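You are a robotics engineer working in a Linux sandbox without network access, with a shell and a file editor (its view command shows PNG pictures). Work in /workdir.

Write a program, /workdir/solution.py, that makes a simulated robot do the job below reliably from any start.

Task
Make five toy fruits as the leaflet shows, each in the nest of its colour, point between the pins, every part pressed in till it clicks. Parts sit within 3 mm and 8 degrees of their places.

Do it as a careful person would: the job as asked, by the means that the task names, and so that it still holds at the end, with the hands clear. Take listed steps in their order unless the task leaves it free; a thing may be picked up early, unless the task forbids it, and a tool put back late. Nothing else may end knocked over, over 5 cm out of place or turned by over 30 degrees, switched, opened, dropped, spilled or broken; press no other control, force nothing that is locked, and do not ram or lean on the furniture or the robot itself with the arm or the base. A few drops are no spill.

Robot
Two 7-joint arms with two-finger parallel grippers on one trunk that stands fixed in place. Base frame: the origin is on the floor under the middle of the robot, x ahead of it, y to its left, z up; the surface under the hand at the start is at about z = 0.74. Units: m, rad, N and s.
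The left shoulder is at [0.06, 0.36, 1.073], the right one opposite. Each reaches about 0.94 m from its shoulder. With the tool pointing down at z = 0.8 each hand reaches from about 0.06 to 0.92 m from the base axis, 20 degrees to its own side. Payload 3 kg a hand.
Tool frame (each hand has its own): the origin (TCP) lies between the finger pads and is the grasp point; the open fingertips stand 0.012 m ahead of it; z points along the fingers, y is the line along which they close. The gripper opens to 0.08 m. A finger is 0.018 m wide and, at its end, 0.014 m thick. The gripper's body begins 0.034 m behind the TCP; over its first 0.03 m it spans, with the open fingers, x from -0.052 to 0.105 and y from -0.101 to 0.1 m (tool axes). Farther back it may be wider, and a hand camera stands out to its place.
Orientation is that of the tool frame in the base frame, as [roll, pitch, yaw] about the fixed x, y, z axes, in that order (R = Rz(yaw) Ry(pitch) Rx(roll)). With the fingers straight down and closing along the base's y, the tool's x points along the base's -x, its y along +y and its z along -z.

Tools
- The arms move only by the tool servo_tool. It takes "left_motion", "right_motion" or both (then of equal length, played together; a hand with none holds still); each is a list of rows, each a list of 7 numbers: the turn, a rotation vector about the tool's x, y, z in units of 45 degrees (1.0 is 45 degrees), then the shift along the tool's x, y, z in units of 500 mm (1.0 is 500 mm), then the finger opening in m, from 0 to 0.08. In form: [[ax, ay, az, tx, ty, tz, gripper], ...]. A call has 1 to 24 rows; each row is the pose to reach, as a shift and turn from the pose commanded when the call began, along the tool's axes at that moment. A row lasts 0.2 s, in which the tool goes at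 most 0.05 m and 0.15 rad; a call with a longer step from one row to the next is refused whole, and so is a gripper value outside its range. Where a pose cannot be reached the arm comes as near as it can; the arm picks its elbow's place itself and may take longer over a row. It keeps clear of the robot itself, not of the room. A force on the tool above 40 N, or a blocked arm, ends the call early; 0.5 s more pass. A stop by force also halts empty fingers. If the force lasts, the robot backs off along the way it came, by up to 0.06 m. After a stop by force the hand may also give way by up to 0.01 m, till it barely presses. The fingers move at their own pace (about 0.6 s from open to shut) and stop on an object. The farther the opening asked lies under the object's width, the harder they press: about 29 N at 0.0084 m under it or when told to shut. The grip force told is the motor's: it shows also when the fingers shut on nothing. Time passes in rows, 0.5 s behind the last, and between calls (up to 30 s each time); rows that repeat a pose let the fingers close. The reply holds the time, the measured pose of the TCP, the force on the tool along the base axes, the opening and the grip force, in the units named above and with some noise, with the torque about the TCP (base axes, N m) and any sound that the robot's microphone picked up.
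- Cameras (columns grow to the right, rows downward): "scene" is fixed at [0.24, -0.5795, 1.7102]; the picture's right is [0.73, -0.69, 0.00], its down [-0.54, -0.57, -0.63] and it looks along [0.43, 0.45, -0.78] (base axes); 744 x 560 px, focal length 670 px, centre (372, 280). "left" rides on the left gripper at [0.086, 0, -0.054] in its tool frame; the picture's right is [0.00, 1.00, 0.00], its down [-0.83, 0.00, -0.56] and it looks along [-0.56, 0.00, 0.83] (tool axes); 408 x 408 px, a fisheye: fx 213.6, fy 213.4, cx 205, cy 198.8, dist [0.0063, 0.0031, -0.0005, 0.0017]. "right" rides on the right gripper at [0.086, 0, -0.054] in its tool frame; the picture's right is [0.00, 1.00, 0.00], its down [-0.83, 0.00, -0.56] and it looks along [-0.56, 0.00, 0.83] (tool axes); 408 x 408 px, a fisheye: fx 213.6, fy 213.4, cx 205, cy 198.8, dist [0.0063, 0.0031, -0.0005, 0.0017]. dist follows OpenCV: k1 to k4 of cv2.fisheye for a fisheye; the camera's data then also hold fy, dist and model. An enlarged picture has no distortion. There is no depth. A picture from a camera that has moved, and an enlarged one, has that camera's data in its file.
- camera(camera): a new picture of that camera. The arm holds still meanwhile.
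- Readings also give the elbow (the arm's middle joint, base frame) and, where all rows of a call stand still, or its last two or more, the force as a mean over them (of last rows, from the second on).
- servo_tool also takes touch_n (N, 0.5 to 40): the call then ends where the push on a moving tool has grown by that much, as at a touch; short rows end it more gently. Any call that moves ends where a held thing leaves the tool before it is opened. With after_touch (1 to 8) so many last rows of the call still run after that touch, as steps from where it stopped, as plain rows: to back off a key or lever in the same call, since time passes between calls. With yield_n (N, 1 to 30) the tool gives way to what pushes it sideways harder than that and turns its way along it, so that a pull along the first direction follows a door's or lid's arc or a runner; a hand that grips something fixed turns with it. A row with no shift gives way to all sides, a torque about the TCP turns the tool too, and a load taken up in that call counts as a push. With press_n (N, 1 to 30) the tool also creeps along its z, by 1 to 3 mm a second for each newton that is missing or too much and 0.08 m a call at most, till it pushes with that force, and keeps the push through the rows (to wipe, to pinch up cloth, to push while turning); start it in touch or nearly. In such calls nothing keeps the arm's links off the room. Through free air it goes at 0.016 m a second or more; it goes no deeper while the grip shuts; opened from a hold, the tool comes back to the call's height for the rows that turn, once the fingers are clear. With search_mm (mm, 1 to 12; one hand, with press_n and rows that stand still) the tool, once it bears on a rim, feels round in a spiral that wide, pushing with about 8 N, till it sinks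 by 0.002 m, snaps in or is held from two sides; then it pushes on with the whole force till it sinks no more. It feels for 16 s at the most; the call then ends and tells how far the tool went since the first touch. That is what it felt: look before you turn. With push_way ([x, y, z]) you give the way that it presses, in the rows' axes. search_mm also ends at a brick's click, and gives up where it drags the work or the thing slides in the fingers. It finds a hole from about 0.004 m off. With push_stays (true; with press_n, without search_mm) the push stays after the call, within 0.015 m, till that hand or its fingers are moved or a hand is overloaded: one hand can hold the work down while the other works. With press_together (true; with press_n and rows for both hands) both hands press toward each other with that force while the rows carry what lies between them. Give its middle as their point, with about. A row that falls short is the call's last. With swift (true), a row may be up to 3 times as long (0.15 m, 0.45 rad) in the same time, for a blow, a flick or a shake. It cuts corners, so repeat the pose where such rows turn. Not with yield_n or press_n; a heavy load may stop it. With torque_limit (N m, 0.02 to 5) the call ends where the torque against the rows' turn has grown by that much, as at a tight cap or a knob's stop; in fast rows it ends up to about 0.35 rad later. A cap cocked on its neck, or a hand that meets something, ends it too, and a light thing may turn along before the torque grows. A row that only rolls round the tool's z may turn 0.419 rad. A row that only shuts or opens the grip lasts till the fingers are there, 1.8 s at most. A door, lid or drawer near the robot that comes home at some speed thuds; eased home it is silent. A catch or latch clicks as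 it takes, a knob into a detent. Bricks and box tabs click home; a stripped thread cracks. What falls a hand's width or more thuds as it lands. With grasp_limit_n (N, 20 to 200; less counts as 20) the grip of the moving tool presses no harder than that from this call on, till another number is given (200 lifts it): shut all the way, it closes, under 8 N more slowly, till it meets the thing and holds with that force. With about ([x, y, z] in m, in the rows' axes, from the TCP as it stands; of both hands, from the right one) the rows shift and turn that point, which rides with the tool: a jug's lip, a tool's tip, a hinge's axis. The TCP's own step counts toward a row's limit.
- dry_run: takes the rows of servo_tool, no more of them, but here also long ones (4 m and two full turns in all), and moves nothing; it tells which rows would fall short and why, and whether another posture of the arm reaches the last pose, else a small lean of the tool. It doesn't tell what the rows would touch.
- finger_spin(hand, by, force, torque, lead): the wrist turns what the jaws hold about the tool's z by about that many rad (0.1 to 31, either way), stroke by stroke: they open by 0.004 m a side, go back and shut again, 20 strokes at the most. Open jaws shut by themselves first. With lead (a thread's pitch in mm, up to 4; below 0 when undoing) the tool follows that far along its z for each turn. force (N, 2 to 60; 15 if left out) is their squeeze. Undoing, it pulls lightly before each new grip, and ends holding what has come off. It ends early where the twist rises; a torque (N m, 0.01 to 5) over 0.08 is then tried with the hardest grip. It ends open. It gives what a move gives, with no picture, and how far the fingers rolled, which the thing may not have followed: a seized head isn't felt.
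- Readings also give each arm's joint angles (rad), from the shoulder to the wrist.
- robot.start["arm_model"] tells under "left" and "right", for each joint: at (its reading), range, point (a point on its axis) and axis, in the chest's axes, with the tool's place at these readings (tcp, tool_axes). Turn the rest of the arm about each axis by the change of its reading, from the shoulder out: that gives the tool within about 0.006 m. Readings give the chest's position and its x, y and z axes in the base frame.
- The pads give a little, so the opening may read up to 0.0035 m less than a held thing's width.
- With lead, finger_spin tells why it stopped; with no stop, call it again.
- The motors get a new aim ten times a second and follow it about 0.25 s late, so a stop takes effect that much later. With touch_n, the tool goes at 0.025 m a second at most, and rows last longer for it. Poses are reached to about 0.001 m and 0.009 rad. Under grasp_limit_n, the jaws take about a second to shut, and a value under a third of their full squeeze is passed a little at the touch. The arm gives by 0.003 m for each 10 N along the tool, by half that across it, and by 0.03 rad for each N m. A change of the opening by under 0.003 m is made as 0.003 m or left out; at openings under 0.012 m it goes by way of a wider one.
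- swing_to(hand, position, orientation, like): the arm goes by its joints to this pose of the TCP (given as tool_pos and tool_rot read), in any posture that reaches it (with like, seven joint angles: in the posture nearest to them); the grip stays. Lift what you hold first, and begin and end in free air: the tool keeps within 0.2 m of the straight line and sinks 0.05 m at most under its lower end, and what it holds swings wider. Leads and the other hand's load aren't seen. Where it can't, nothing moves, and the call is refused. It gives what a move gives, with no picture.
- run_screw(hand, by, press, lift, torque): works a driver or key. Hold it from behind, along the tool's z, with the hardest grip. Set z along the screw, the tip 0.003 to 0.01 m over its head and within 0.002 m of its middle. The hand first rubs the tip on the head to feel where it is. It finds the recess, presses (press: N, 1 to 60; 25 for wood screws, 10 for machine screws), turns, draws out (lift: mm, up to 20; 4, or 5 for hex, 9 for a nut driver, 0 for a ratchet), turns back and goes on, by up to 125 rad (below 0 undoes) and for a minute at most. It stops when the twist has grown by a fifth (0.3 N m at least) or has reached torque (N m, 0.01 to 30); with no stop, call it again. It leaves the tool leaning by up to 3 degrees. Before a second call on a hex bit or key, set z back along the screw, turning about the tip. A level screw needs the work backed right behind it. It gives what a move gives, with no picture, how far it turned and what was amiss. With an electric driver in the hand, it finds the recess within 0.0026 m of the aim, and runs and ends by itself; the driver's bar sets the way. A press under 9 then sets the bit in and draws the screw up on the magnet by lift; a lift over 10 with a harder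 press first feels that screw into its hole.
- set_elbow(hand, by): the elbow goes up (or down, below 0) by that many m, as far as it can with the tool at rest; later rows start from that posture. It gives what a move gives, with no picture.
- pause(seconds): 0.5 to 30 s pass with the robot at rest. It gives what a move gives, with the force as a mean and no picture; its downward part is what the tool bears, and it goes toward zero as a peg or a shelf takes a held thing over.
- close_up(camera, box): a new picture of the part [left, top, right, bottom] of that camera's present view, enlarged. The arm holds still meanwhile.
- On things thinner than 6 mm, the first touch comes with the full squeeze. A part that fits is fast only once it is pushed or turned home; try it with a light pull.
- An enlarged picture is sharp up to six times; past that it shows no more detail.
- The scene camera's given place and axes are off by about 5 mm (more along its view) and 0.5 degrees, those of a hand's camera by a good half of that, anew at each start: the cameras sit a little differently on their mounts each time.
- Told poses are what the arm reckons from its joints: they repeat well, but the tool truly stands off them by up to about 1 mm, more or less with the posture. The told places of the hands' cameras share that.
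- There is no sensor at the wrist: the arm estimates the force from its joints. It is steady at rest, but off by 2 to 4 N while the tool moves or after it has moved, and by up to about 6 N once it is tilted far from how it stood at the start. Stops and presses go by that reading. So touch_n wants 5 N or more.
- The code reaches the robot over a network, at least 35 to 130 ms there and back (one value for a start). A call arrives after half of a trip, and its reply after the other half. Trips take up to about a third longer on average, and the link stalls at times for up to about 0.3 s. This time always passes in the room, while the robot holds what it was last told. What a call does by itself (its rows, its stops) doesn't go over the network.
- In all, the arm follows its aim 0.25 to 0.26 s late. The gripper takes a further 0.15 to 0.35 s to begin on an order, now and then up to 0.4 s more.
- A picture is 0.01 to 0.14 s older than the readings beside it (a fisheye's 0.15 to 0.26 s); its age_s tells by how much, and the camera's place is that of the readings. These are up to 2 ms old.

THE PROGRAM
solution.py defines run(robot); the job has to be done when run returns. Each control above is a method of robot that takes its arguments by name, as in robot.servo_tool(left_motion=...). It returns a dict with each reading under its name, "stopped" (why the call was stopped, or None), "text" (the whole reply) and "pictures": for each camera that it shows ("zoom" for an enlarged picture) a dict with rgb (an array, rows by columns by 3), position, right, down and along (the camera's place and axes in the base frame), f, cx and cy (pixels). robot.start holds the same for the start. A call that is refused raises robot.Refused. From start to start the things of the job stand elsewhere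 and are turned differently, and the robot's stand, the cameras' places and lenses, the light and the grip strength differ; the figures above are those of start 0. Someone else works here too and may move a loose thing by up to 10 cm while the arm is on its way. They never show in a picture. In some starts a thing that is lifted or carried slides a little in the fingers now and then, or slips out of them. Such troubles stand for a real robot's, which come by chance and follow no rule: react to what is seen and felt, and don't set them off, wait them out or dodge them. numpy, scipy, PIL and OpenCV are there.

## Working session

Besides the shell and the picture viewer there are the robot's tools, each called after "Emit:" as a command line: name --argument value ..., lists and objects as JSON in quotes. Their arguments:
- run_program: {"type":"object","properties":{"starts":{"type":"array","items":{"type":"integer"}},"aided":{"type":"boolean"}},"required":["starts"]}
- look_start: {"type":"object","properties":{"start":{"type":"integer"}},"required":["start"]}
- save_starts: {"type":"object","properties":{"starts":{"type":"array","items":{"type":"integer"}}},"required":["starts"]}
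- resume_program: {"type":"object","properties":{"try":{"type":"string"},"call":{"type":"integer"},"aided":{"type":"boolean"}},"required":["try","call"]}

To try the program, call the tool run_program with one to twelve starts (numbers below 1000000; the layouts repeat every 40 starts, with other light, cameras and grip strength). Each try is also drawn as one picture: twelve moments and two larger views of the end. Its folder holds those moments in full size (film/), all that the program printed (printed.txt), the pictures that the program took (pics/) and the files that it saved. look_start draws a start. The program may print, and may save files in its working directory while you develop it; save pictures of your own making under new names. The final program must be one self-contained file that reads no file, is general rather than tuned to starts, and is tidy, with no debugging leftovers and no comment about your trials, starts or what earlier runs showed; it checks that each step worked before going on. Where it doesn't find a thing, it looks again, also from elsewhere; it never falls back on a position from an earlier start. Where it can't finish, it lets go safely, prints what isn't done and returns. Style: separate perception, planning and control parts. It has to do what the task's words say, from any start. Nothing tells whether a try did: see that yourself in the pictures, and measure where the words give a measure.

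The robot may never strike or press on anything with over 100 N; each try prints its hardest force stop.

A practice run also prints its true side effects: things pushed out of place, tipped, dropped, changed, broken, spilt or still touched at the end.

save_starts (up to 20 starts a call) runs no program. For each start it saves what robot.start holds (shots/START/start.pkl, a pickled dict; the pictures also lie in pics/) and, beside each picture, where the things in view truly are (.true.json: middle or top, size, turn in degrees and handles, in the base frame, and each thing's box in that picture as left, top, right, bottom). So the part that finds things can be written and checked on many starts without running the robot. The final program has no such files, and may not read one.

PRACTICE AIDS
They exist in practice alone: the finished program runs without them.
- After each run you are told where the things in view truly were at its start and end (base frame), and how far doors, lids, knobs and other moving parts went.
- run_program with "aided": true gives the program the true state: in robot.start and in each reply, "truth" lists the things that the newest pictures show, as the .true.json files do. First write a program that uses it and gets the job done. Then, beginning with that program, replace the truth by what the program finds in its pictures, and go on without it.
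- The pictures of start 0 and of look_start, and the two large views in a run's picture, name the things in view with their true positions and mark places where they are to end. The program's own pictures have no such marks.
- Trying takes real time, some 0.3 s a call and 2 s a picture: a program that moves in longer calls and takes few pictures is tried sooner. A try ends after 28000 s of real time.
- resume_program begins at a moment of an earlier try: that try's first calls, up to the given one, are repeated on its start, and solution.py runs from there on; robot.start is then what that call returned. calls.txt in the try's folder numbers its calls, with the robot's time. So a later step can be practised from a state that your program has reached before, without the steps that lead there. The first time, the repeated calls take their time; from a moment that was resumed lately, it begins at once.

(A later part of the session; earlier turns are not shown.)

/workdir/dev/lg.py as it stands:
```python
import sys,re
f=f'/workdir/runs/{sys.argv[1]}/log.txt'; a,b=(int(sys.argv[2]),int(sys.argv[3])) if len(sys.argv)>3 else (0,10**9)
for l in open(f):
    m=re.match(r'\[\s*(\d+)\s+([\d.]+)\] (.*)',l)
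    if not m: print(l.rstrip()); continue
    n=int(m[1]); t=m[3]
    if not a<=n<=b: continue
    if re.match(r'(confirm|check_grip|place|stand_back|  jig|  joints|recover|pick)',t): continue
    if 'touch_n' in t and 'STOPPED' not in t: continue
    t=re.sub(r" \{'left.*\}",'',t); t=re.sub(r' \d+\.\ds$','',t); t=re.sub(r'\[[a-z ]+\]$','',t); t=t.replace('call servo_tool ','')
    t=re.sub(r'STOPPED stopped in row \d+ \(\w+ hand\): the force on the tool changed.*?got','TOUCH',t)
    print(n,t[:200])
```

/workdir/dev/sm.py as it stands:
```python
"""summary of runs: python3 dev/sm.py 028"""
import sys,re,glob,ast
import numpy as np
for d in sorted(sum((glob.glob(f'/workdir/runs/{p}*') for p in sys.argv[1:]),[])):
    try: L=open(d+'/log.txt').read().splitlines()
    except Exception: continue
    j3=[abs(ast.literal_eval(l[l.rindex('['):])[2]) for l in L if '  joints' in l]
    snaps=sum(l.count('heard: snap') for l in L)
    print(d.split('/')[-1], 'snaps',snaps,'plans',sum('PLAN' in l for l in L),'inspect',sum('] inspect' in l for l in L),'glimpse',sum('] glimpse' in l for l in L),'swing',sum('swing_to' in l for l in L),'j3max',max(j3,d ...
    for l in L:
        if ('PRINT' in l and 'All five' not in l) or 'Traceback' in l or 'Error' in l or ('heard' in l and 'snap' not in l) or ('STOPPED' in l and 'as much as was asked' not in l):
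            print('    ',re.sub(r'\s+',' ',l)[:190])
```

Emit:
run_program --starts '[210,211,212,213,214,215,216,217,218,219,135,138]'

```text
start 210: the program ran to its end; ended at 1357 s after 916 calls; force stops 0; side effects: none; picture: runs/080_start210/film.png
truly, at the start (base frame, m): orange back shell middle [0.748, 0.264, 0.752], turned -96.0 degrees; dark leaf sprig middle [0.832, 0.03, 0.758], turned -84.0 degrees; orange face shell middle [0.643, -0.371, 0.768], turned -121.0 degrees; yellow back shell middle [0.818, 0.146, 0.752], turned -136.0 degrees; dark leaf sprig middle [0.834, -0.03, 0.758], turned -95.0 degrees; yellow face shell middle [0.7, -0.41, 0.768], turned -66.0 degrees; red back shell middle [0.721, 0.21, 0.752], turned -51.0 degrees; dark leaf sprig middle [0.836, -0.093, 0.758], turned -86.0 degrees; red face shell middle [0.581, -0.355, 0.768], turned -91.0 degrees; purple back shell middle [0.84, 0.207, 0.752], turned 39.0 degrees; dark leaf sprig middle [0.838, -0.156, 0.758], turned -80.0 degrees; purple face shell middle [0.579, -0.422, 0.768], turned -151.0 degrees; green back shell middle [0.78, 0.203, 0.752], turned 179.0 degrees; dark leaf sprig middle [0.839, -0.216, 0.758], turned -91.0 degrees; green face shell middle [0.643, -0.434, 0.768], turned -86.0 degrees; peg board middle [0.632, -0.398, 0.756], turned -101.0 degrees
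truly, at the end (base frame, m): orange back shell middle [0.728, 0.04, 0.762], turned -87.0 degrees; dark leaf sprig middle [0.705, 0.039, 0.771], turned -89.0 degrees; orange face shell middle [0.728, 0.04, 0.78], turned -88.0 degrees; yellow back shell middle [0.728, -0.022, 0.762], turned -91.0 degrees; dark leaf sprig middle [0.705, -0.022, 0.771], turned -91.0 degrees; yellow face shell middle [0.728, -0.022, 0.78], turned -91.0 degrees; red back shell middle [0.728, -0.084, 0.762], turned -91.0 degrees; dark leaf sprig middle [0.705, -0.084, 0.771], turned -91.0 degrees; red face shell middle [0.728, -0.084, 0.78], turned -92.0 degrees; purple back shell middle [0.728, -0.146, 0.762], turned -87.0 degrees; dark leaf sprig middle [0.705, -0.147, 0.771], turned -86.0 degrees; purple face shell middle [0.728, -0.146, 0.78], turned -89.0 degrees; green back shell middle [0.728, -0.208, 0.762], turned -90.0 degrees; dark leaf sprig middle [0.705, -0.208, 0.771], turned -88.0 degrees; green face shell middle [0.728, -0.208, 0.78], turned -90.0 degrees; peg board middle [0.632, -0.398, 0.756], turned -101.0 degrees
Trouble: the red back shell slipped out of the fingers
Trouble: the green back shell slipped out of the fingers
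All five fruits are made.
calls 916 time 1356.6 elbow -0.4161 485

start 211: the program ran to its end; ended at 1029 s after 689 calls; force stops 0; side effects: none; picture: runs/080_start211/film.png
truly, at the start (base frame, m): orange back shell middle [0.569, 0.256, 0.752], turned -34.0 degrees; dark leaf sprig middle [0.759, 0.019, 0.758], turned -87.0 degrees; orange face shell middle [0.731, -0.35, 0.768], turned -97.0 degrees; yellow back shell middle [0.706, 0.26, 0.752], turned -74.0 degrees; dark leaf sprig middle [0.759, -0.042, 0.758], turned -98.0 degrees; yellow face shell middle [0.799, -0.362, 0.768], turned -42.0 degrees; red back shell middle [0.604, 0.206, 0.752], turned 11.0 degrees; dark leaf sprig middle [0.758, -0.105, 0.758], turned -89.0 degrees; red face shell middle [0.668, -0.361, 0.768], turned -67.0 degrees; purple back shell middle [0.664, 0.309, 0.752], turned 101.0 degrees; dark leaf sprig middle [0.757, -0.168, 0.758], turned -83.0 degrees; purple face shell middle [0.694, -0.424, 0.768], turned -127.0 degrees; green back shell middle [0.638, 0.255, 0.752], turned -119.0 degrees; dark leaf sprig middle [0.757, -0.228, 0.758], turned -94.0 degrees; green face shell middle [0.757, -0.408, 0.768], turned -62.0 degrees; small steel tray middle [0.634, 0.255, 0.747], turned 31.0 degrees
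truly, at the end (base frame, m): orange back shell middle [0.678, 0.04, 0.762], turned -89.0 degrees; dark leaf sprig middle [0.655, 0.04, 0.771], turned -89.0 degrees; orange face shell middle [0.678, 0.04, 0.78], turned -89.0 degrees; yellow back shell middle [0.678, -0.022, 0.762], turned -92.0 degrees; dark leaf sprig middle [0.655, -0.021, 0.771], turned -92.0 degrees; yellow face shell middle [0.678, -0.022, 0.78], turned -91.0 degrees; red back shell middle [0.678, -0.084, 0.762], turned -90.0 degrees; dark leaf sprig middle [0.655, -0.084, 0.771], turned -90.0 degrees; red face shell middle [0.678, -0.084, 0.78], turned -91.0 degrees; purple back shell middle [0.678, -0.146, 0.762], turned -92.0 degrees; dark leaf sprig middle [0.655, -0.145, 0.771], turned -91.0 degrees; purple face shell middle [0.678, -0.146, 0.78], turned -90.0 degrees; green back shell middle [0.678, -0.208, 0.762], turned -90.0 degrees; dark leaf sprig middle [0.655, -0.208, 0.771], turned -89.0 degrees; green face shell middle [0.678, -0.208, 0.78], turned -90.0 degrees; small steel tray middle [0.634, 0.255, 0.747], turned 31.0 degrees
All five fruits are made.
calls 689 time 1029.4 elbow -0.506 331

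start 212: the program ran to its end; ended at 968 s after 639 calls; force stops 0; side effects: none; picture: runs/080_start212/film.png
truly, at the start (base frame, m): orange back shell middle [0.716, 0.326, 0.752], turned -79.0 degrees; dark leaf sprig middle [0.813, 0.052, 0.758], turned -93.0 degrees; orange face shell middle [0.59, -0.334, 0.768], turned -89.0 degrees; yellow back shell middle [0.817, 0.233, 0.752], turned -119.0 degrees; dark leaf sprig middle [0.806, -0.008, 0.758], turned -104.0 degrees; yellow face shell middle [0.659, -0.337, 0.768], turned -34.0 degrees; red back shell middle [0.706, 0.267, 0.752], turned -34.0 degrees; dark leaf sprig middle [0.798, -0.071, 0.758], turned -95.0 degrees; red face shell middle [0.529, -0.354, 0.768], turned -59.0 degrees; purple back shell middle [0.821, 0.298, 0.752], turned 56.0 degrees; dark leaf sprig middle [0.791, -0.134, 0.758], turned -89.0 degrees; purple face shell middle [0.563, -0.412, 0.768], turned -119.0 degrees; green back shell middle [0.765, 0.277, 0.752], turned -164.0 degrees; dark leaf sprig middle [0.784, -0.194, 0.758], turned -100.0 degrees; green face shell middle [0.623, -0.388, 0.768], turned -54.0 degrees; peg board middle [0.595, -0.363, 0.756], turned -69.0 degrees
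truly, at the end (base frame, m): orange back shell middle [0.678, 0.09, 0.762], turned -88.0 degrees; dark leaf sprig middle [0.655, 0.089, 0.771], turned -89.0 degrees; orange face shell middle [0.678, 0.09, 0.78], turned -89.0 degrees; yellow back shell middle [0.678, 0.028, 0.762], turned -90.0 degrees; dark leaf sprig middle [0.655, 0.028, 0.771], turned -89.0 degrees; yellow face shell middle [0.678, 0.028, 0.78], turned -90.0 degrees; red back shell middle [0.678, -0.034, 0.762], turned -89.0 degrees; dark leaf sprig middle [0.655, -0.034, 0.771], turned -90.0 degrees; red face shell middle [0.678, -0.034, 0.78], turned -90.0 degrees; purple back shell middle [0.678, -0.096, 0.762], turned -90.0 degrees; dark leaf sprig middle [0.655, -0.096, 0.771], turned -90.0 degrees; purple face shell middle [0.678, -0.096, 0.78], turned -91.0 degrees; green back shell middle [0.678, -0.158, 0.762], turned -90.0 degrees; dark leaf sprig middle [0.655, -0.158, 0.771], turned -91.0 degrees; green face shell middle [0.678, -0.158, 0.78], turned -90.0 degrees; peg board middle [0.595, -0.363, 0.756], turned -69.0 degrees
Trouble: the purple face shell has shifted in the fingers
All five fruits are made.
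calls 639 time 968.4 elbow -0.386 588

start 213: the program ran to its end; ended at 1012 s after 655 calls; force stops 0; side effects: none; picture: runs/080_start213/film.png
truly, at the start (base frame, m): orange back shell middle [0.612, 0.117, 0.752], turned -42.0 degrees; dark leaf sprig middle [0.845, -0.081, 0.758], turned -88.0 degrees; orange face shell middle [0.701, -0.487, 0.768], turned -90.0 degrees; yellow back shell middle [0.749, 0.102, 0.752], turned -82.0 degrees; dark leaf sprig middle [0.842, -0.141, 0.758], turned -99.0 degrees; yellow face shell middle [0.77, -0.49, 0.768], turned -35.0 degrees; red back shell middle [0.64, 0.063, 0.752], turned 3.0 degrees; dark leaf sprig middle [0.84, -0.204, 0.758], turned -90.0 degrees; red face shell middle [0.64, -0.505, 0.768], turned -60.0 degrees; purple back shell middle [0.713, 0.157, 0.752], turned 93.0 degrees; dark leaf sprig middle [0.837, -0.267, 0.758], turned -84.0 degrees; purple face shell middle [0.673, -0.564, 0.768], turned -120.0 degrees; green back shell middle [0.68, 0.106, 0.752], turned -127.0 degrees; dark leaf sprig middle [0.834, -0.328, 0.758], turned -95.0 degrees; green face shell middle [0.734, -0.541, 0.768], turned -55.0 degrees; small steel tray middle [0.676, 0.107, 0.747], turned 23.0 degrees
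truly, at the end (base frame, m): orange back shell middle [0.678, -0.06, 0.762], turned -87.0 degrees; dark leaf sprig middle [0.655, -0.061, 0.771], turned -88.0 degrees; orange face shell middle [0.678, -0.06, 0.78], turned -89.0 degrees; yellow back shell middle [0.678, -0.122, 0.762], turned -87.0 degrees; dark leaf sprig middle [0.655, -0.123, 0.771], turned -88.0 degrees; yellow face shell middle [0.678, -0.122, 0.78], turned -88.0 degrees; dark leaf sprig middle [0.655, -0.183, 0.771], turned -92.0 degrees; red face shell middle [0.678, -0.184, 0.78], turned -93.0 degrees; purple back shell middle [0.678, -0.246, 0.762], turned -90.0 degrees; dark leaf sprig middle [0.655, -0.246, 0.771], turned -90.0 degrees; purple face shell middle [0.678, -0.246, 0.78], turned -92.0 degrees; green back shell middle [0.678, -0.308, 0.762], turned -88.0 degrees; dark leaf sprig middle [0.655, -0.309, 0.771], turned -87.0 degrees; green face shell middle [0.678, -0.308, 0.78], turned -90.0 degrees; peg board middle [0.706, -0.516, 0.756], turned -70.0 degrees; blender jug middle [0.615, 0.7, 0.776], turned -90.0 degrees
All five fruits are made.
calls 655 time 1012.3 elbow -0.418 622

start 214: the program ran to its end; ended at 1097 s after 743 calls; force stops 0; side effects: none; picture: runs/080_start214/film.png
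truly, at the start (base frame, m): orange back shell middle [0.624, 0.119, 0.752], turned -48.0 degrees; dark leaf sprig middle [0.894, -0.107, 0.758], turned -105.0 degrees; orange face shell middle [0.738, -0.489, 0.768], turned -137.0 degrees; yellow back shell middle [0.758, 0.092, 0.752], turned -88.0 degrees; dark leaf sprig middle [0.874, -0.164, 0.758], turned -116.0 degrees; yellow face shell middle [0.782, -0.542, 0.768], turned -82.0 degrees; red back shell middle [0.646, 0.063, 0.752], turned -3.0 degrees; dark leaf sprig middle [0.854, -0.224, 0.758], turned -107.0 degrees; red face shell middle [0.682, -0.457, 0.768], turned -107.0 degrees; purple back shell middle [0.728, 0.149, 0.752], turned 87.0 degrees; dark leaf sprig middle [0.834, -0.284, 0.758], turned -101.0 degrees; purple face shell middle [0.662, -0.521, 0.768], turned -167.0 degrees; green back shell middle [0.69, 0.102, 0.752], turned -133.0 degrees; dark leaf sprig middle [0.815, -0.341, 0.758], turned -112.0 degrees; green face shell middle [0.72, -0.55, 0.768], turned -102.0 degrees; small steel tray middle [0.686, 0.104, 0.747], turned 17.0 degrees
truly, at the end (base frame, m): orange back shell middle [0.728, -0.06, 0.762], turned -90.0 degrees; dark leaf sprig middle [0.705, -0.06, 0.771], turned -90.0 degrees; orange face shell middle [0.728, -0.06, 0.78], turned -90.0 degrees; yellow back shell middle [0.728, -0.122, 0.762], turned -92.0 degrees; dark leaf sprig middle [0.705, -0.122, 0.771], turned -92.0 degrees; yellow face shell middle [0.728, -0.122, 0.78], turned -90.0 degrees; dark leaf sprig middle [0.705, -0.185, 0.771], turned -89.0 degrees; red face shell middle [0.728, -0.184, 0.78], turned -90.0 degrees; purple back shell middle [0.728, -0.246, 0.762], turned -90.0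 degrees; dark leaf sprig middle [0.705, -0.246, 0.771], turned -89.0 degrees; purple face shell middle [0.728, -0.246, 0.78], turned -90.0 degrees; green back shell middle [0.728, -0.308, 0.762], turned -90.0 degrees; dark leaf sprig middle [0.705, -0.308, 0.771], turned -89.0 degrees; green face shell middle [0.728, -0.308, 0.78], turned -88.0 degrees; peg board middle [0.72, -0.512, 0.756], turned -117.0 degrees; blender jug middle [0.665, 0.7, 0.776], turned -90.0 degrees
All five fruits are made.
calls 743 time 1097.0 elbow -0.4159 610

start 215: the program ran to its end; ended at 1237 s after 757 calls; force stops 1, the hardest at 46 N; side effects: none; picture: runs/080_start215/film.png
truly, at the start (base frame, m): orange back shell middle [0.747, 0.171, 0.752], turned -95.0 degrees; dark leaf sprig middle [0.822, -0.098, 0.758], turned -91.0 degrees; orange face shell middle [0.621, -0.462, 0.768], turned -92.0 degrees; yellow back shell middle [0.817, 0.053, 0.752], turned -135.0 degrees; dark leaf sprig middle [0.816, -0.158, 0.758], turned -102.0 degrees; yellow face shell middle [0.69, -0.468, 0.768], turned -37.0 degrees; red back shell middle [0.72, 0.116, 0.752], turned -50.0 degrees; dark leaf sprig middle [0.811, -0.221, 0.758], turned -93.0 degrees; red face shell middle [0.559, -0.479, 0.768], turned -62.0 degrees; purple back shell middle [0.839, 0.114, 0.752], turned 40.0 degrees; dark leaf sprig middle [0.805, -0.283, 0.758], turned -87.0 degrees; purple face shell middle [0.591, -0.539, 0.768], turned -122.0 degrees; green back shell middle [0.779, 0.11, 0.752], turned 180.0 degrees; dark leaf sprig middle [0.799, -0.344, 0.758], turned -98.0 degrees; green face shell middle [0.652, -0.517, 0.768], turned -57.0 degrees; sprig rest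 middle [0.811, -0.221, 0.748], turned -95.0 degrees
truly, at the end (base frame, m): orange back shell middle [0.678, -0.06, 0.762], turned -93.0 degrees; dark leaf sprig middle [0.655, -0.059, 0.771], turned -90.0 degrees; orange face shell middle [0.678, -0.06, 0.78], turned -91.0 degrees; yellow back shell middle [0.678, -0.122, 0.762], turned -88.0 degrees; dark leaf sprig middle [0.655, -0.123, 0.771], turned -89.0 degrees; yellow face shell middle [0.678, -0.122, 0.78], turned -90.0 degrees; red back shell middle [0.678, -0.184, 0.762], turned -91.0 degrees; dark leaf sprig middle [0.655, -0.184, 0.771], turned -88.0 degrees; red face shell middle [0.678, -0.184, 0.78], turned -91.0 degrees; purple back shell middle [0.678, -0.246, 0.762], turned -91.0 degrees; dark leaf sprig middle [0.655, -0.246, 0.771], turned -90.0 degrees; purple face shell middle [0.678, -0.246, 0.78], turned -90.0 degrees; green back shell middle [0.678, -0.308, 0.762], turned -93.0 degrees; dark leaf sprig middle [0.655, -0.307, 0.771], turned -91.0 degrees; green face shell middle [0.678, -0.308, 0.78], turned -92.0 degrees; peg board middle [0.625, -0.491, 0.756], turned -72.0 degrees
Trouble: the fingers missed the red back shell
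Trouble: the purple back shell slipped out of the fingers
Trouble: the green back shell slipped out of the fingers
All five fruits are made.
calls 757 time 1236.7 elbow -0.436 731

start 216: the program ran to its end; ended at 1053 s after 667 calls; force stops 0; side effects: none; picture: runs/080_start216/film.png
truly, at the start (base frame, m): orange back shell middle [0.656, 0.139, 0.752], turned -83.0 degrees; dark leaf sprig middle [0.728, -0.068, 0.758], turned -84.0 degrees; orange face shell middle [0.554, -0.456, 0.768], turned -108.0 degrees; yellow back shell middle [0.75, 0.038, 0.752], turned -123.0 degrees; dark leaf sprig middle [0.73, -0.128, 0.758], turned -95.0 degrees; yellow face shell middle [0.619, -0.481, 0.768], turned -53.0 degrees; red back shell middle [0.641, 0.08, 0.752], turned -38.0 degrees; dark leaf sprig middle [0.733, -0.192, 0.758], turned -86.0 degrees; red face shell middle [0.49, -0.455, 0.768], turned -78.0 degrees; purple back shell middle [0.758, 0.103, 0.752], turned 52.0 degrees; dark leaf sprig middle [0.735, -0.254, 0.758], turned -80.0 degrees; purple face shell middle [0.503, -0.521, 0.768], turned -138.0 degrees; green back shell middle [0.701, 0.086, 0.752], turned -168.0 degrees; dark leaf sprig middle [0.738, -0.315, 0.758], turned -91.0 degrees; green face shell middle [0.568, -0.518, 0.768], turned -73.0 degrees; sprig rest middle [0.733, -0.191, 0.748], turned -88.0 degrees
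truly, at the end (base frame, m): orange back shell middle [0.628, -0.06, 0.762], turned -91.0 degrees; dark leaf sprig middle [0.605, -0.06, 0.771], turned -90.0 degrees; orange face shell middle [0.628, -0.06, 0.78], turned -90.0 degrees; yellow back shell middle [0.628, -0.122, 0.762], turned -91.0 degrees; dark leaf sprig middle [0.605, -0.122, 0.771], turned -90.0 degrees; yellow face shell middle [0.628, -0.122, 0.78], turned -90.0 degrees; red back shell middle [0.628, -0.184, 0.762], turned -90.0 degrees; dark leaf sprig middle [0.605, -0.184, 0.771], turned -90.0 degrees; red face shell middle [0.628, -0.184, 0.78], turned -90.0 degrees; purple back shell middle [0.628, -0.246, 0.762], turned -90.0 degrees; dark leaf sprig middle [0.605, -0.246, 0.771], turned -90.0 degrees; purple face shell middle [0.628, -0.246, 0.78], turned -90.0 degrees; green back shell middle [0.628, -0.308, 0.762], turned -90.0 degrees; dark leaf sprig middle [0.605, -0.308, 0.771], turned -90.0 degrees; green face shell middle [0.628, -0.308, 0.78], turned -90.0 degrees; peg board middle [0.55, -0.485, 0.756], turned -88.0 degrees
All five fruits are made.
calls 667 time 1052.9 elbow -0.4241 297

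start 217: the program ran to its end; ended at 1077 s after 744 calls; force stops 0; side effects: none; picture: runs/080_start217/film.png
truly, at the start (base frame, m): orange back shell middle [0.682, 0.073, 0.752], turned -62.0 degrees; dark leaf sprig middle [0.78, -0.108, 0.758], turned -86.0 degrees; orange face shell middle [0.555, -0.454, 0.768], turned -131.0 degrees; yellow back shell middle [0.805, 0.013, 0.752], turned -102.0 degrees; dark leaf sprig middle [0.781, -0.169, 0.758], turned -97.0 degrees; yellow face shell middle [0.605, -0.502, 0.768], turned -76.0 degrees; red back shell middle [0.689, 0.013, 0.752], turned -17.0 degrees; dark leaf sprig middle [0.781, -0.232, 0.758], turned -88.0 degrees; red face shell middle [0.497, -0.427, 0.768], turned -101.0 degrees; purple back shell middle [0.79, 0.076, 0.752], turned 73.0 degrees; dark leaf sprig middle [0.782, -0.295, 0.758], turned -82.0 degrees; purple face shell middle [0.483, -0.494, 0.768], turned -161.0 degrees; green back shell middle [0.742, 0.04, 0.752], turned -147.0 degrees; dark leaf sprig middle [0.782, -0.355, 0.758], turned -93.0 degrees; green face shell middle [0.544, -0.516, 0.768], turned -96.0 degrees; sprig rest middle [0.781, -0.232, 0.748], turned -90.0 degrees
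truly, at the end (base frame, m): orange back shell middle [0.628, -0.11, 0.762], turned -89.0 degrees; dark leaf sprig middle [0.605, -0.111, 0.771], turned -88.0 degrees; orange face shell middle [0.628, -0.11, 0.78], turned -87.0 degrees; yellow back shell middle [0.628, -0.172, 0.762], turned -90.0 degrees; dark leaf sprig middle [0.605, -0.172, 0.771], turned -89.0 degrees; yellow face shell middle [0.628, -0.172, 0.78], turned -89.0 degrees; dark leaf sprig middle [0.605, -0.234, 0.771], turned -91.0 degrees; red face shell middle [0.628, -0.234, 0.78], turned -92.0 degrees; purple back shell middle [0.628, -0.296, 0.762], turned -89.0 degrees; dark leaf sprig middle [0.605, -0.296, 0.771], turned -92.0 degrees; purple face shell middle [0.628, -0.296, 0.78], turned -89.0 degrees; green back shell middle [0.628, -0.358, 0.762], turned -92.0 degrees; dark leaf sprig middle [0.605, -0.357, 0.771], turned -92.0 degrees; green face shell middle [0.628, -0.358, 0.78], turned -92.0 degrees; peg board middle [0.54, -0.479, 0.756], turned -111.0 degrees; blender jug middle [0.565, 0.65, 0.776], turned -90.0 degrees
All five fruits are made.
calls 744 time 1077.0 elbow -0.4001 188

start 218: the program ran to its end; ended at 1302 s after 869 calls; force stops 0; side effects: none; picture: runs/080_start218/film.png
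truly, at the start (base frame, m): orange back shell middle [0.493, 0.231, 0.752], turned -30.0 degrees; dark leaf sprig middle [0.745, 0.089, 0.758], turned -86.0 degrees; orange face shell middle [0.649, -0.315, 0.768], turned -141.0 degrees; yellow back shell middle [0.629, 0.245, 0.752], turned -70.0 degrees; dark leaf sprig middle [0.745, 0.029, 0.758], turned -97.0 degrees; yellow face shell middle [0.689, -0.371, 0.768], turned -86.0 degrees; red back shell middle [0.531, 0.183, 0.752], turned 15.0 degrees; dark leaf sprig middle [0.745, -0.034, 0.758], turned -88.0 degrees; red face shell middle [0.597, -0.279, 0.768], turned -111.0 degrees; purple back shell middle [0.583, 0.29, 0.752], turned 105.0 degrees; dark leaf sprig middle [0.745, -0.097, 0.758], turned -82.0 degrees; purple face shell middle [0.571, -0.341, 0.768], turned -171.0 degrees; green back shell middle [0.562, 0.235, 0.752], turned -115.0 degrees; dark leaf sprig middle [0.745, -0.158, 0.758], turned -93.0 degrees; green face shell middle [0.627, -0.374, 0.768], turned -106.0 degrees; small steel tray middle [0.557, 0.235, 0.747], turned 35.0 degrees
truly, at the end (base frame, m): orange back shell middle [0.628, 0.09, 0.762], turned -89.0 degrees; dark leaf sprig middle [0.605, 0.09, 0.771], turned -91.0 degrees; orange face shell middle [0.628, 0.09, 0.78], turned -89.0 degrees; yellow back shell middle [0.628, 0.028, 0.762], turned -91.0 degrees; dark leaf sprig middle [0.605, 0.028, 0.771], turned -91.0 degrees; yellow face shell middle [0.628, 0.028, 0.78], turned -91.0 degrees; red back shell middle [0.628, -0.034, 0.762], turned -91.0 degrees; dark leaf sprig middle [0.605, -0.033, 0.771], turned -93.0 degrees; red face shell middle [0.628, -0.034, 0.78], turned -91.0 degrees; purple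 back shell middle [0.628, -0.096, 0.762], turned -90.0 degrees; dark leaf sprig middle [0.605, -0.096, 0.771], turned -90.0 degrees; purple face shell middle [0.628, -0.096, 0.78], turned -93.0 degrees; green back shell middle [0.628, -0.158, 0.762], turned -94.0 degrees; dark leaf sprig middle [0.605, -0.157, 0.771], turned -93.0 degrees; green face shell middle [0.628, -0.158, 0.78], turned -92.0 degrees; peg board middle [0.63, -0.337, 0.756], turned -121.0 degrees
All five fruits are made.
calls 869 time 1302.1 elbow -0.4651 387

start 219: the program ran to its end; ended at 927 s after 642 calls; force stops 0; side effects: none; picture: runs/080_start219/film.png
truly, at the start (base frame, m): orange back shell middle [0.548, 0.132, 0.752], turned -65.0 degrees; dark leaf sprig middle [0.78, -0.037, 0.758], turned -85.0 degrees; orange face shell middle [0.74, -0.427, 0.768], turned -116.0 degrees; yellow back shell middle [0.669, 0.067, 0.752], turned -105.0 degrees; dark leaf sprig middle [0.781, -0.098, 0.758], turned -96.0 degrees; yellow face shell middle [0.8, -0.461, 0.768], turned -61.0 degrees; red back shell middle [0.553, 0.072, 0.752], turned -20.0 degrees; dark leaf sprig middle [0.782, -0.161, 0.758], turned -87.0 degrees; red face shell middle [0.677, -0.416, 0.768], turned -86.0 degrees; purple back shell middle [0.657, 0.13, 0.752], turned 70.0 degrees; dark leaf sprig middle [0.783, -0.224, 0.758], turned -81.0 degrees; purple face shell middle [0.68, -0.484, 0.768], turned -146.0 degrees; green back shell middle [0.607, 0.097, 0.752], turned -150.0 degrees; dark leaf sprig middle [0.784, -0.284, 0.758], turned -92.0 degrees; green face shell middle [0.745, -0.49, 0.768], turned -81.0 degrees; small steel tray middle [0.604, 0.099, 0.747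], turned 0.0 degrees
truly, at the end (base frame, m): orange back shell middle [0.628, -0.06, 0.762], turned -90.0 degrees; dark leaf sprig middle [0.605, -0.06, 0.771], turned -90.0 degrees; orange face shell middle [0.628, -0.06, 0.78], turned -92.0 degrees; yellow back shell middle [0.628, -0.122, 0.762], turned -91.0 degrees; dark leaf sprig middle [0.605, -0.122, 0.771], turned -90.0 degrees; yellow face shell middle [0.628, -0.122, 0.78], turned -91.0 degrees; red back shell middle [0.628, -0.184, 0.762], turned -88.0 degrees; dark leaf sprig middle [0.605, -0.185, 0.771], turned -89.0 degrees; red face shell middle [0.628, -0.184, 0.78], turned -89.0 degrees; purple back shell middle [0.628, -0.246, 0.762], turned -88.0 degrees; dark leaf sprig middle [0.605, -0.247, 0.771], turned -89.0 degrees; purple face shell middle [0.628, -0.246, 0.78], turned -89.0 degrees; green back shell middle [0.628, -0.308, 0.762], turned -92.0 degrees; dark leaf sprig middle [0.605, -0.308, 0.771], turned -90.0 degrees; green face shell middle [0.628, -0.308, 0.78], turned -92.0 degrees; blender jug middle [0.565, 0.7, 0.776], turned -90.0 degrees
All five fruits are made.
calls 642 time 926.5 elbow -0.412 615

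start 135: the program ran to its end; ended at 1356 s after 856 calls; force stops 0; side effects: none; picture: runs/080_start135/film.png
truly, at the start (base frame, m): orange back shell middle [0.747, 0.171, 0.752], turned -95.0 degrees; dark leaf sprig middle [0.822, -0.098, 0.758], turned -91.0 degrees; orange face shell middle [0.621, -0.462, 0.768], turned -92.0 degrees; yellow back shell middle [0.817, 0.053, 0.752], turned -135.0 degrees; dark leaf sprig middle [0.816, -0.158, 0.758], turned -102.0 degrees; yellow face shell middle [0.69, -0.468, 0.768], turned -37.0 degrees; red back shell middle [0.72, 0.116, 0.752], turned -50.0 degrees; dark leaf sprig middle [0.811, -0.221, 0.758], turned -93.0 degrees; red face shell middle [0.559, -0.479, 0.768], turned -62.0 degrees; purple back shell middle [0.839, 0.114, 0.752], turned 40.0 degrees; dark leaf sprig middle [0.805, -0.283, 0.758], turned -87.0 degrees; purple face shell middle [0.591, -0.539, 0.768], turned -122.0 degrees; green back shell middle [0.779, 0.11, 0.752], turned 180.0 degrees; dark leaf sprig middle [0.799, -0.344, 0.758], turned -98.0 degrees; green face shell middle [0.652, -0.517, 0.768], turned -57.0 degrees; sprig rest middle [0.811, -0.221, 0.748], turned -95.0 degrees
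truly, at the end (base frame, m): orange back shell middle [0.678, -0.06, 0.762], turned -88.0 degrees; dark leaf sprig middle [0.655, -0.061, 0.771], turned -90.0 degrees; orange face shell middle [0.678, -0.06, 0.78], turned -91.0 degrees; yellow back shell middle [0.678, -0.122, 0.762], turned -91.0 degrees; dark leaf sprig middle [0.655, -0.122, 0.771], turned -90.0 degrees; yellow face shell middle [0.678, -0.122, 0.78], turned -91.0 degrees; red back shell middle [0.678, -0.184, 0.762], turned -89.0 degrees; dark leaf sprig middle [0.655, -0.184, 0.771], turned -90.0 degrees; red face shell middle [0.678, -0.184, 0.78], turned -90.0 degrees; purple back shell middle [0.678, -0.246, 0.762], turned -94.0 degrees; dark leaf sprig middle [0.655, -0.245, 0.771], turned -94.0 degrees; purple face shell middle [0.678, -0.246, 0.78], turned -90.0 degrees; green back shell middle [0.678, -0.308, 0.762], turned -93.0 degrees; dark leaf sprig middle [0.655, -0.307, 0.771], turned -92.0 degrees; green face shell middle [0.678, -0.308, 0.78], turned -92.0 degrees; peg board middle [0.625, -0.491, 0.756], turned -72.0 degrees
Trouble: the sprig has shifted in the fingers
All five fruits are made.
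calls 856 time 1355.7 elbow -0.4421 829

start 138: the program ran to its end; ended at 1411 s after 958 calls; force stops 0; side effects: none; picture: runs/080_start138/film.png
truly, at the start (base frame, m): orange back shell middle [0.493, 0.231, 0.752], turned -30.0 degrees; dark leaf sprig middle [0.745, 0.089, 0.758], turned -86.0 degrees; orange face shell middle [0.649, -0.315, 0.768], turned -141.0 degrees; yellow back shell middle [0.629, 0.245, 0.752], turned -70.0 degrees; dark leaf sprig middle [0.745, 0.029, 0.758], turned -97.0 degrees; yellow face shell middle [0.689, -0.371, 0.768], turned -86.0 degrees; red back shell middle [0.531, 0.183, 0.752], turned 15.0 degrees; dark leaf sprig middle [0.745, -0.034, 0.758], turned -88.0 degrees; red face shell middle [0.597, -0.279, 0.768], turned -111.0 degrees; purple back shell middle [0.583, 0.29, 0.752], turned 105.0 degrees; dark leaf sprig middle [0.745, -0.097, 0.758], turned -82.0 degrees; purple face shell middle [0.571, -0.341, 0.768], turned -171.0 degrees; green back shell middle [0.562, 0.235, 0.752], turned -115.0 degrees; dark leaf sprig middle [0.745, -0.158, 0.758], turned -93.0 degrees; green face shell middle [0.627, -0.374, 0.768], turned -106.0 degrees; sprig rest middle [0.745, -0.034, 0.748], turned -90.0 degrees
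truly, at the end (base frame, m): orange back shell middle [0.628, 0.09, 0.762], turned -91.0 degrees; dark leaf sprig middle [0.605, 0.09, 0.771], turned -90.0 degrees; orange face shell middle [0.628, 0.09, 0.78], turned -94.0 degrees; yellow back shell middle [0.628, 0.028, 0.762], turned -90.0 degrees; dark leaf sprig middle [0.605, 0.028, 0.771], turned -89.0 degrees; yellow face shell middle [0.628, 0.028, 0.78], turned -90.0 degrees; red back shell middle [0.628, -0.034, 0.762], turned -90.0 degrees; dark leaf sprig middle [0.605, -0.034, 0.771], turned -91.0 degrees; red face shell middle [0.628, -0.034, 0.78], turned -91.0 degrees; purple back shell middle [0.628, -0.096, 0.762], turned -91.0 degrees; dark leaf sprig middle [0.605, -0.096, 0.771], turned -91.0 degrees; purple face shell middle [0.628, -0.096, 0.78], turned -90.0 degrees; green back shell middle [0.628, -0.158, 0.762], turned -90.0 degrees; dark leaf sprig middle [0.605, -0.158, 0.771], turned -90.0 degrees; green face shell middle [0.628, -0.158, 0.78], turned -93.0 degrees; peg board middle [0.63, -0.337, 0.756], turned -121.0 degrees
Trouble: the sprig slipped out of the fingers
Trouble: the red face shell has shifted in the fingers
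All five fruits are made.
calls 958 time 1411.2 elbow -0.4359 566
```

```bash
cd /workdir; python3 dev/sm.py 080 | cut -c1-200; n=$(grep "passed its limit" runs/080_start215/log.txt | head -1 | cut -c2-5); python3 dev/lg.py 080_start215 $((n-25)) $((n+30)) | grep -v joints | cut -c1-220
```

```text
080_start135 snaps 15 plans 27 inspect 0 glimpse 2 swing 0 j3max 0.394 [ 856 1355.7] END cpu 64.90684059
     [ 655 1030.6] PRINT Trouble: the sprig has shifted in the fingers
080_start138 snaps 15 plans 34 inspect 3 glimpse 6 swing 0 j3max 0.543 [ 958 1411.2] END cpu 100.576549474
     [ 489 702.2] call servo_tool {} STOPPED stopped in row 4 (right hand): the held thing left the tool; the commanded pose is now the measured one [] [-0.6, 1.8, 1.6] [0.7345, -0.0336, 0.7956] 
     [ 489 702.2] PRINT Trouble: the sprig slipped out of the fingers
     [ 868 1275.5] PRINT Trouble: the red face shell has shifted in the fingers
080_start210 snaps 15 plans 21 inspect 7 glimpse 13 swing 0 j3max 0.59 [ 916 1356.6] END cpu 122.164303769
     [ 254 367.2] call servo_tool {'touch_n': 8} STOPPED stopped in row 5 (left hand): the held thing left the tool; the commanded pose is now the measured one [] [0.9, 1.3, 1.4] [0.7204, -0.0837
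     [ 254 367.2] PRINT Trouble: the red back shell slipped out of the fingers
     [ 452 678.5] call servo_tool {} STOPPED stopped in row 13 (right hand): the held thing left the tool; the commanded pose is now the measured one [] [-0.2, 1.0, 1.4] [0.6799, -0.2072, 0.8196]
     [ 452 678.5] PRINT Trouble: the green back shell slipped out of the fingers
080_start211 snaps 15 plans 19 inspect 0 glimpse 2 swing 2 j3max 0.77 [ 689 1029.4] END cpu 55.045067626
080_start212 snaps 15 plans 17 inspect 1 glimpse 2 swing 0 j3max 0.461 [ 639  968.4] END cpu 60.158568249
     [ 546 823.2] PRINT Trouble: the purple face shell has shifted in the fingers
080_start213 snaps 15 plans 17 inspect 0 glimpse 3 swing 0 j3max 0.356 [ 655 1012.3] END cpu 52.819972407
080_start214 snaps 15 plans 21 inspect 0 glimpse 3 swing 0 j3max 0.396 [ 743 1097.0] END cpu 57.646408362
080_start215 snaps 15 plans 21 inspect 4 glimpse 6 swing 0 j3max 0.508 [ 757 1236.7] END cpu 91.219712107
     [ 248 383.8] call servo_tool {} STOPPED stopped in row 1 (right hand): the force on the tool passed its limit at 46 N (the readings are from after the stop); the commanded pose is now the me
     [ 249 385.2] PRINT Trouble: the fingers missed the red back shell
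     [ 331 557.4] call servo_tool {} STOPPED stopped in row 11 (right hand): the held thing left the tool; the commanded pose is now the measured one [] [-2.2, 2.0, -1.9] [0.6256, -0.2311, 0.8298
     [ 331 557.4] PRINT Trouble: the purple back shell slipped out of the fingers
     [ 420 703.1] call servo_tool {} STOPPED stopped in row 16 (left hand): the held thing left the tool; the commanded pose is now the measured one [] [0.0, -2.3, 0.8] [0.5427, -0.0271, 0.8295] 
     [ 420 703.1] PRINT Trouble: the green back shell slipped out of the fingers
080_start216 snaps 15 plans 18 inspect 1 glimpse 2 swing 0 j3max 0.485 [ 667 1052.9] END cpu 59.778374344
080_start217 snaps 15 plans 22 inspect 0 glimpse 2 swing 0 j3max 0.532 [ 744 1077.0] END cpu 57.559379307
080_start218 snaps 15 plans 23 inspect 5 glimpse 6 swing 2 j3max 0.848 [ 869 1302.1] END cpu 100.369865326
080_start219 snaps 15 plans 18 inspect 0 glimpse 2 swing 0 j3max 0.421 [ 642  926.5] END cpu 54.827231684
232   find1 back red q0.47 (677.5,-185.0,769.0) h-27.7 l4.7 
232 advance back red
232 inspect red back shell 
239   find3 back red q0.62 (676.0,-184.8,770.5) h-72.2 l22.3 
239 PLAN red back shell at (676.0,-184.8,770.5) h-72.2 l22.3: right DEEP_HOLD az-12 p10 F -> seat cost 37 risk 17
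242   find1 back red q0.81 (676.2,-185.2,771.0) h-70.9 l20.8 
248    {} STOPPED stopped in row 1 (right hand): the force on the tool passed its limit at 46 N (the readings are from after the stop); the commanded pose is now the measured one [] [0.8, 2.9, 1.2] [0.690
249 PRINT Trouble: the fingers missed the red back shell
250    call pause {'seconds': 1.5}  [] [-0.8, -0.5, 0.0] [0.6893, -0.1827, 0.7768] 0.0409
251 advance back red
251 PLAN red back shell at (676.2,-185.2,771.0) h-70.9 l20.8: right DEEP_HOLD az-12 p0 F -> seat cost 59 risk 22
254   find1 back red q0.09 (699.5,-168.9,780.3) h-62.3 l20.8 
254 advance back red
254 inspect red back shell 
263   find3 back red q0.65 (695.6,-149.7,768.6) h97.4 l32.2 
263 PLAN red back shell at (695.6,-149.7,768.6) h97.4 l32.2: right DEEP_HOLD az12 p20  -> seat cost 31 risk 15
266   find1 back red q0.91 (695.8,-150.6,769.3) h98.8 l31.3 
273   grip d[-0.2  0.3  7.1] r[-17. 159.  -3.] 0.0328
277   find1 back red q0.82 (647.5,-179.8,810.4) h0.5 l0.2 
277   find1 back red q1.00 (647.7,-179.5,809.8) h-1.1 l1.8 
277   held q1.00 d[-0.1 -0.5 -0. ] r[-1.4 -1.5 -1.7]
277   slide d[-0.1 -0.5 -0. ] r[-1.4 -1.5 -1.7] 0.0328
```

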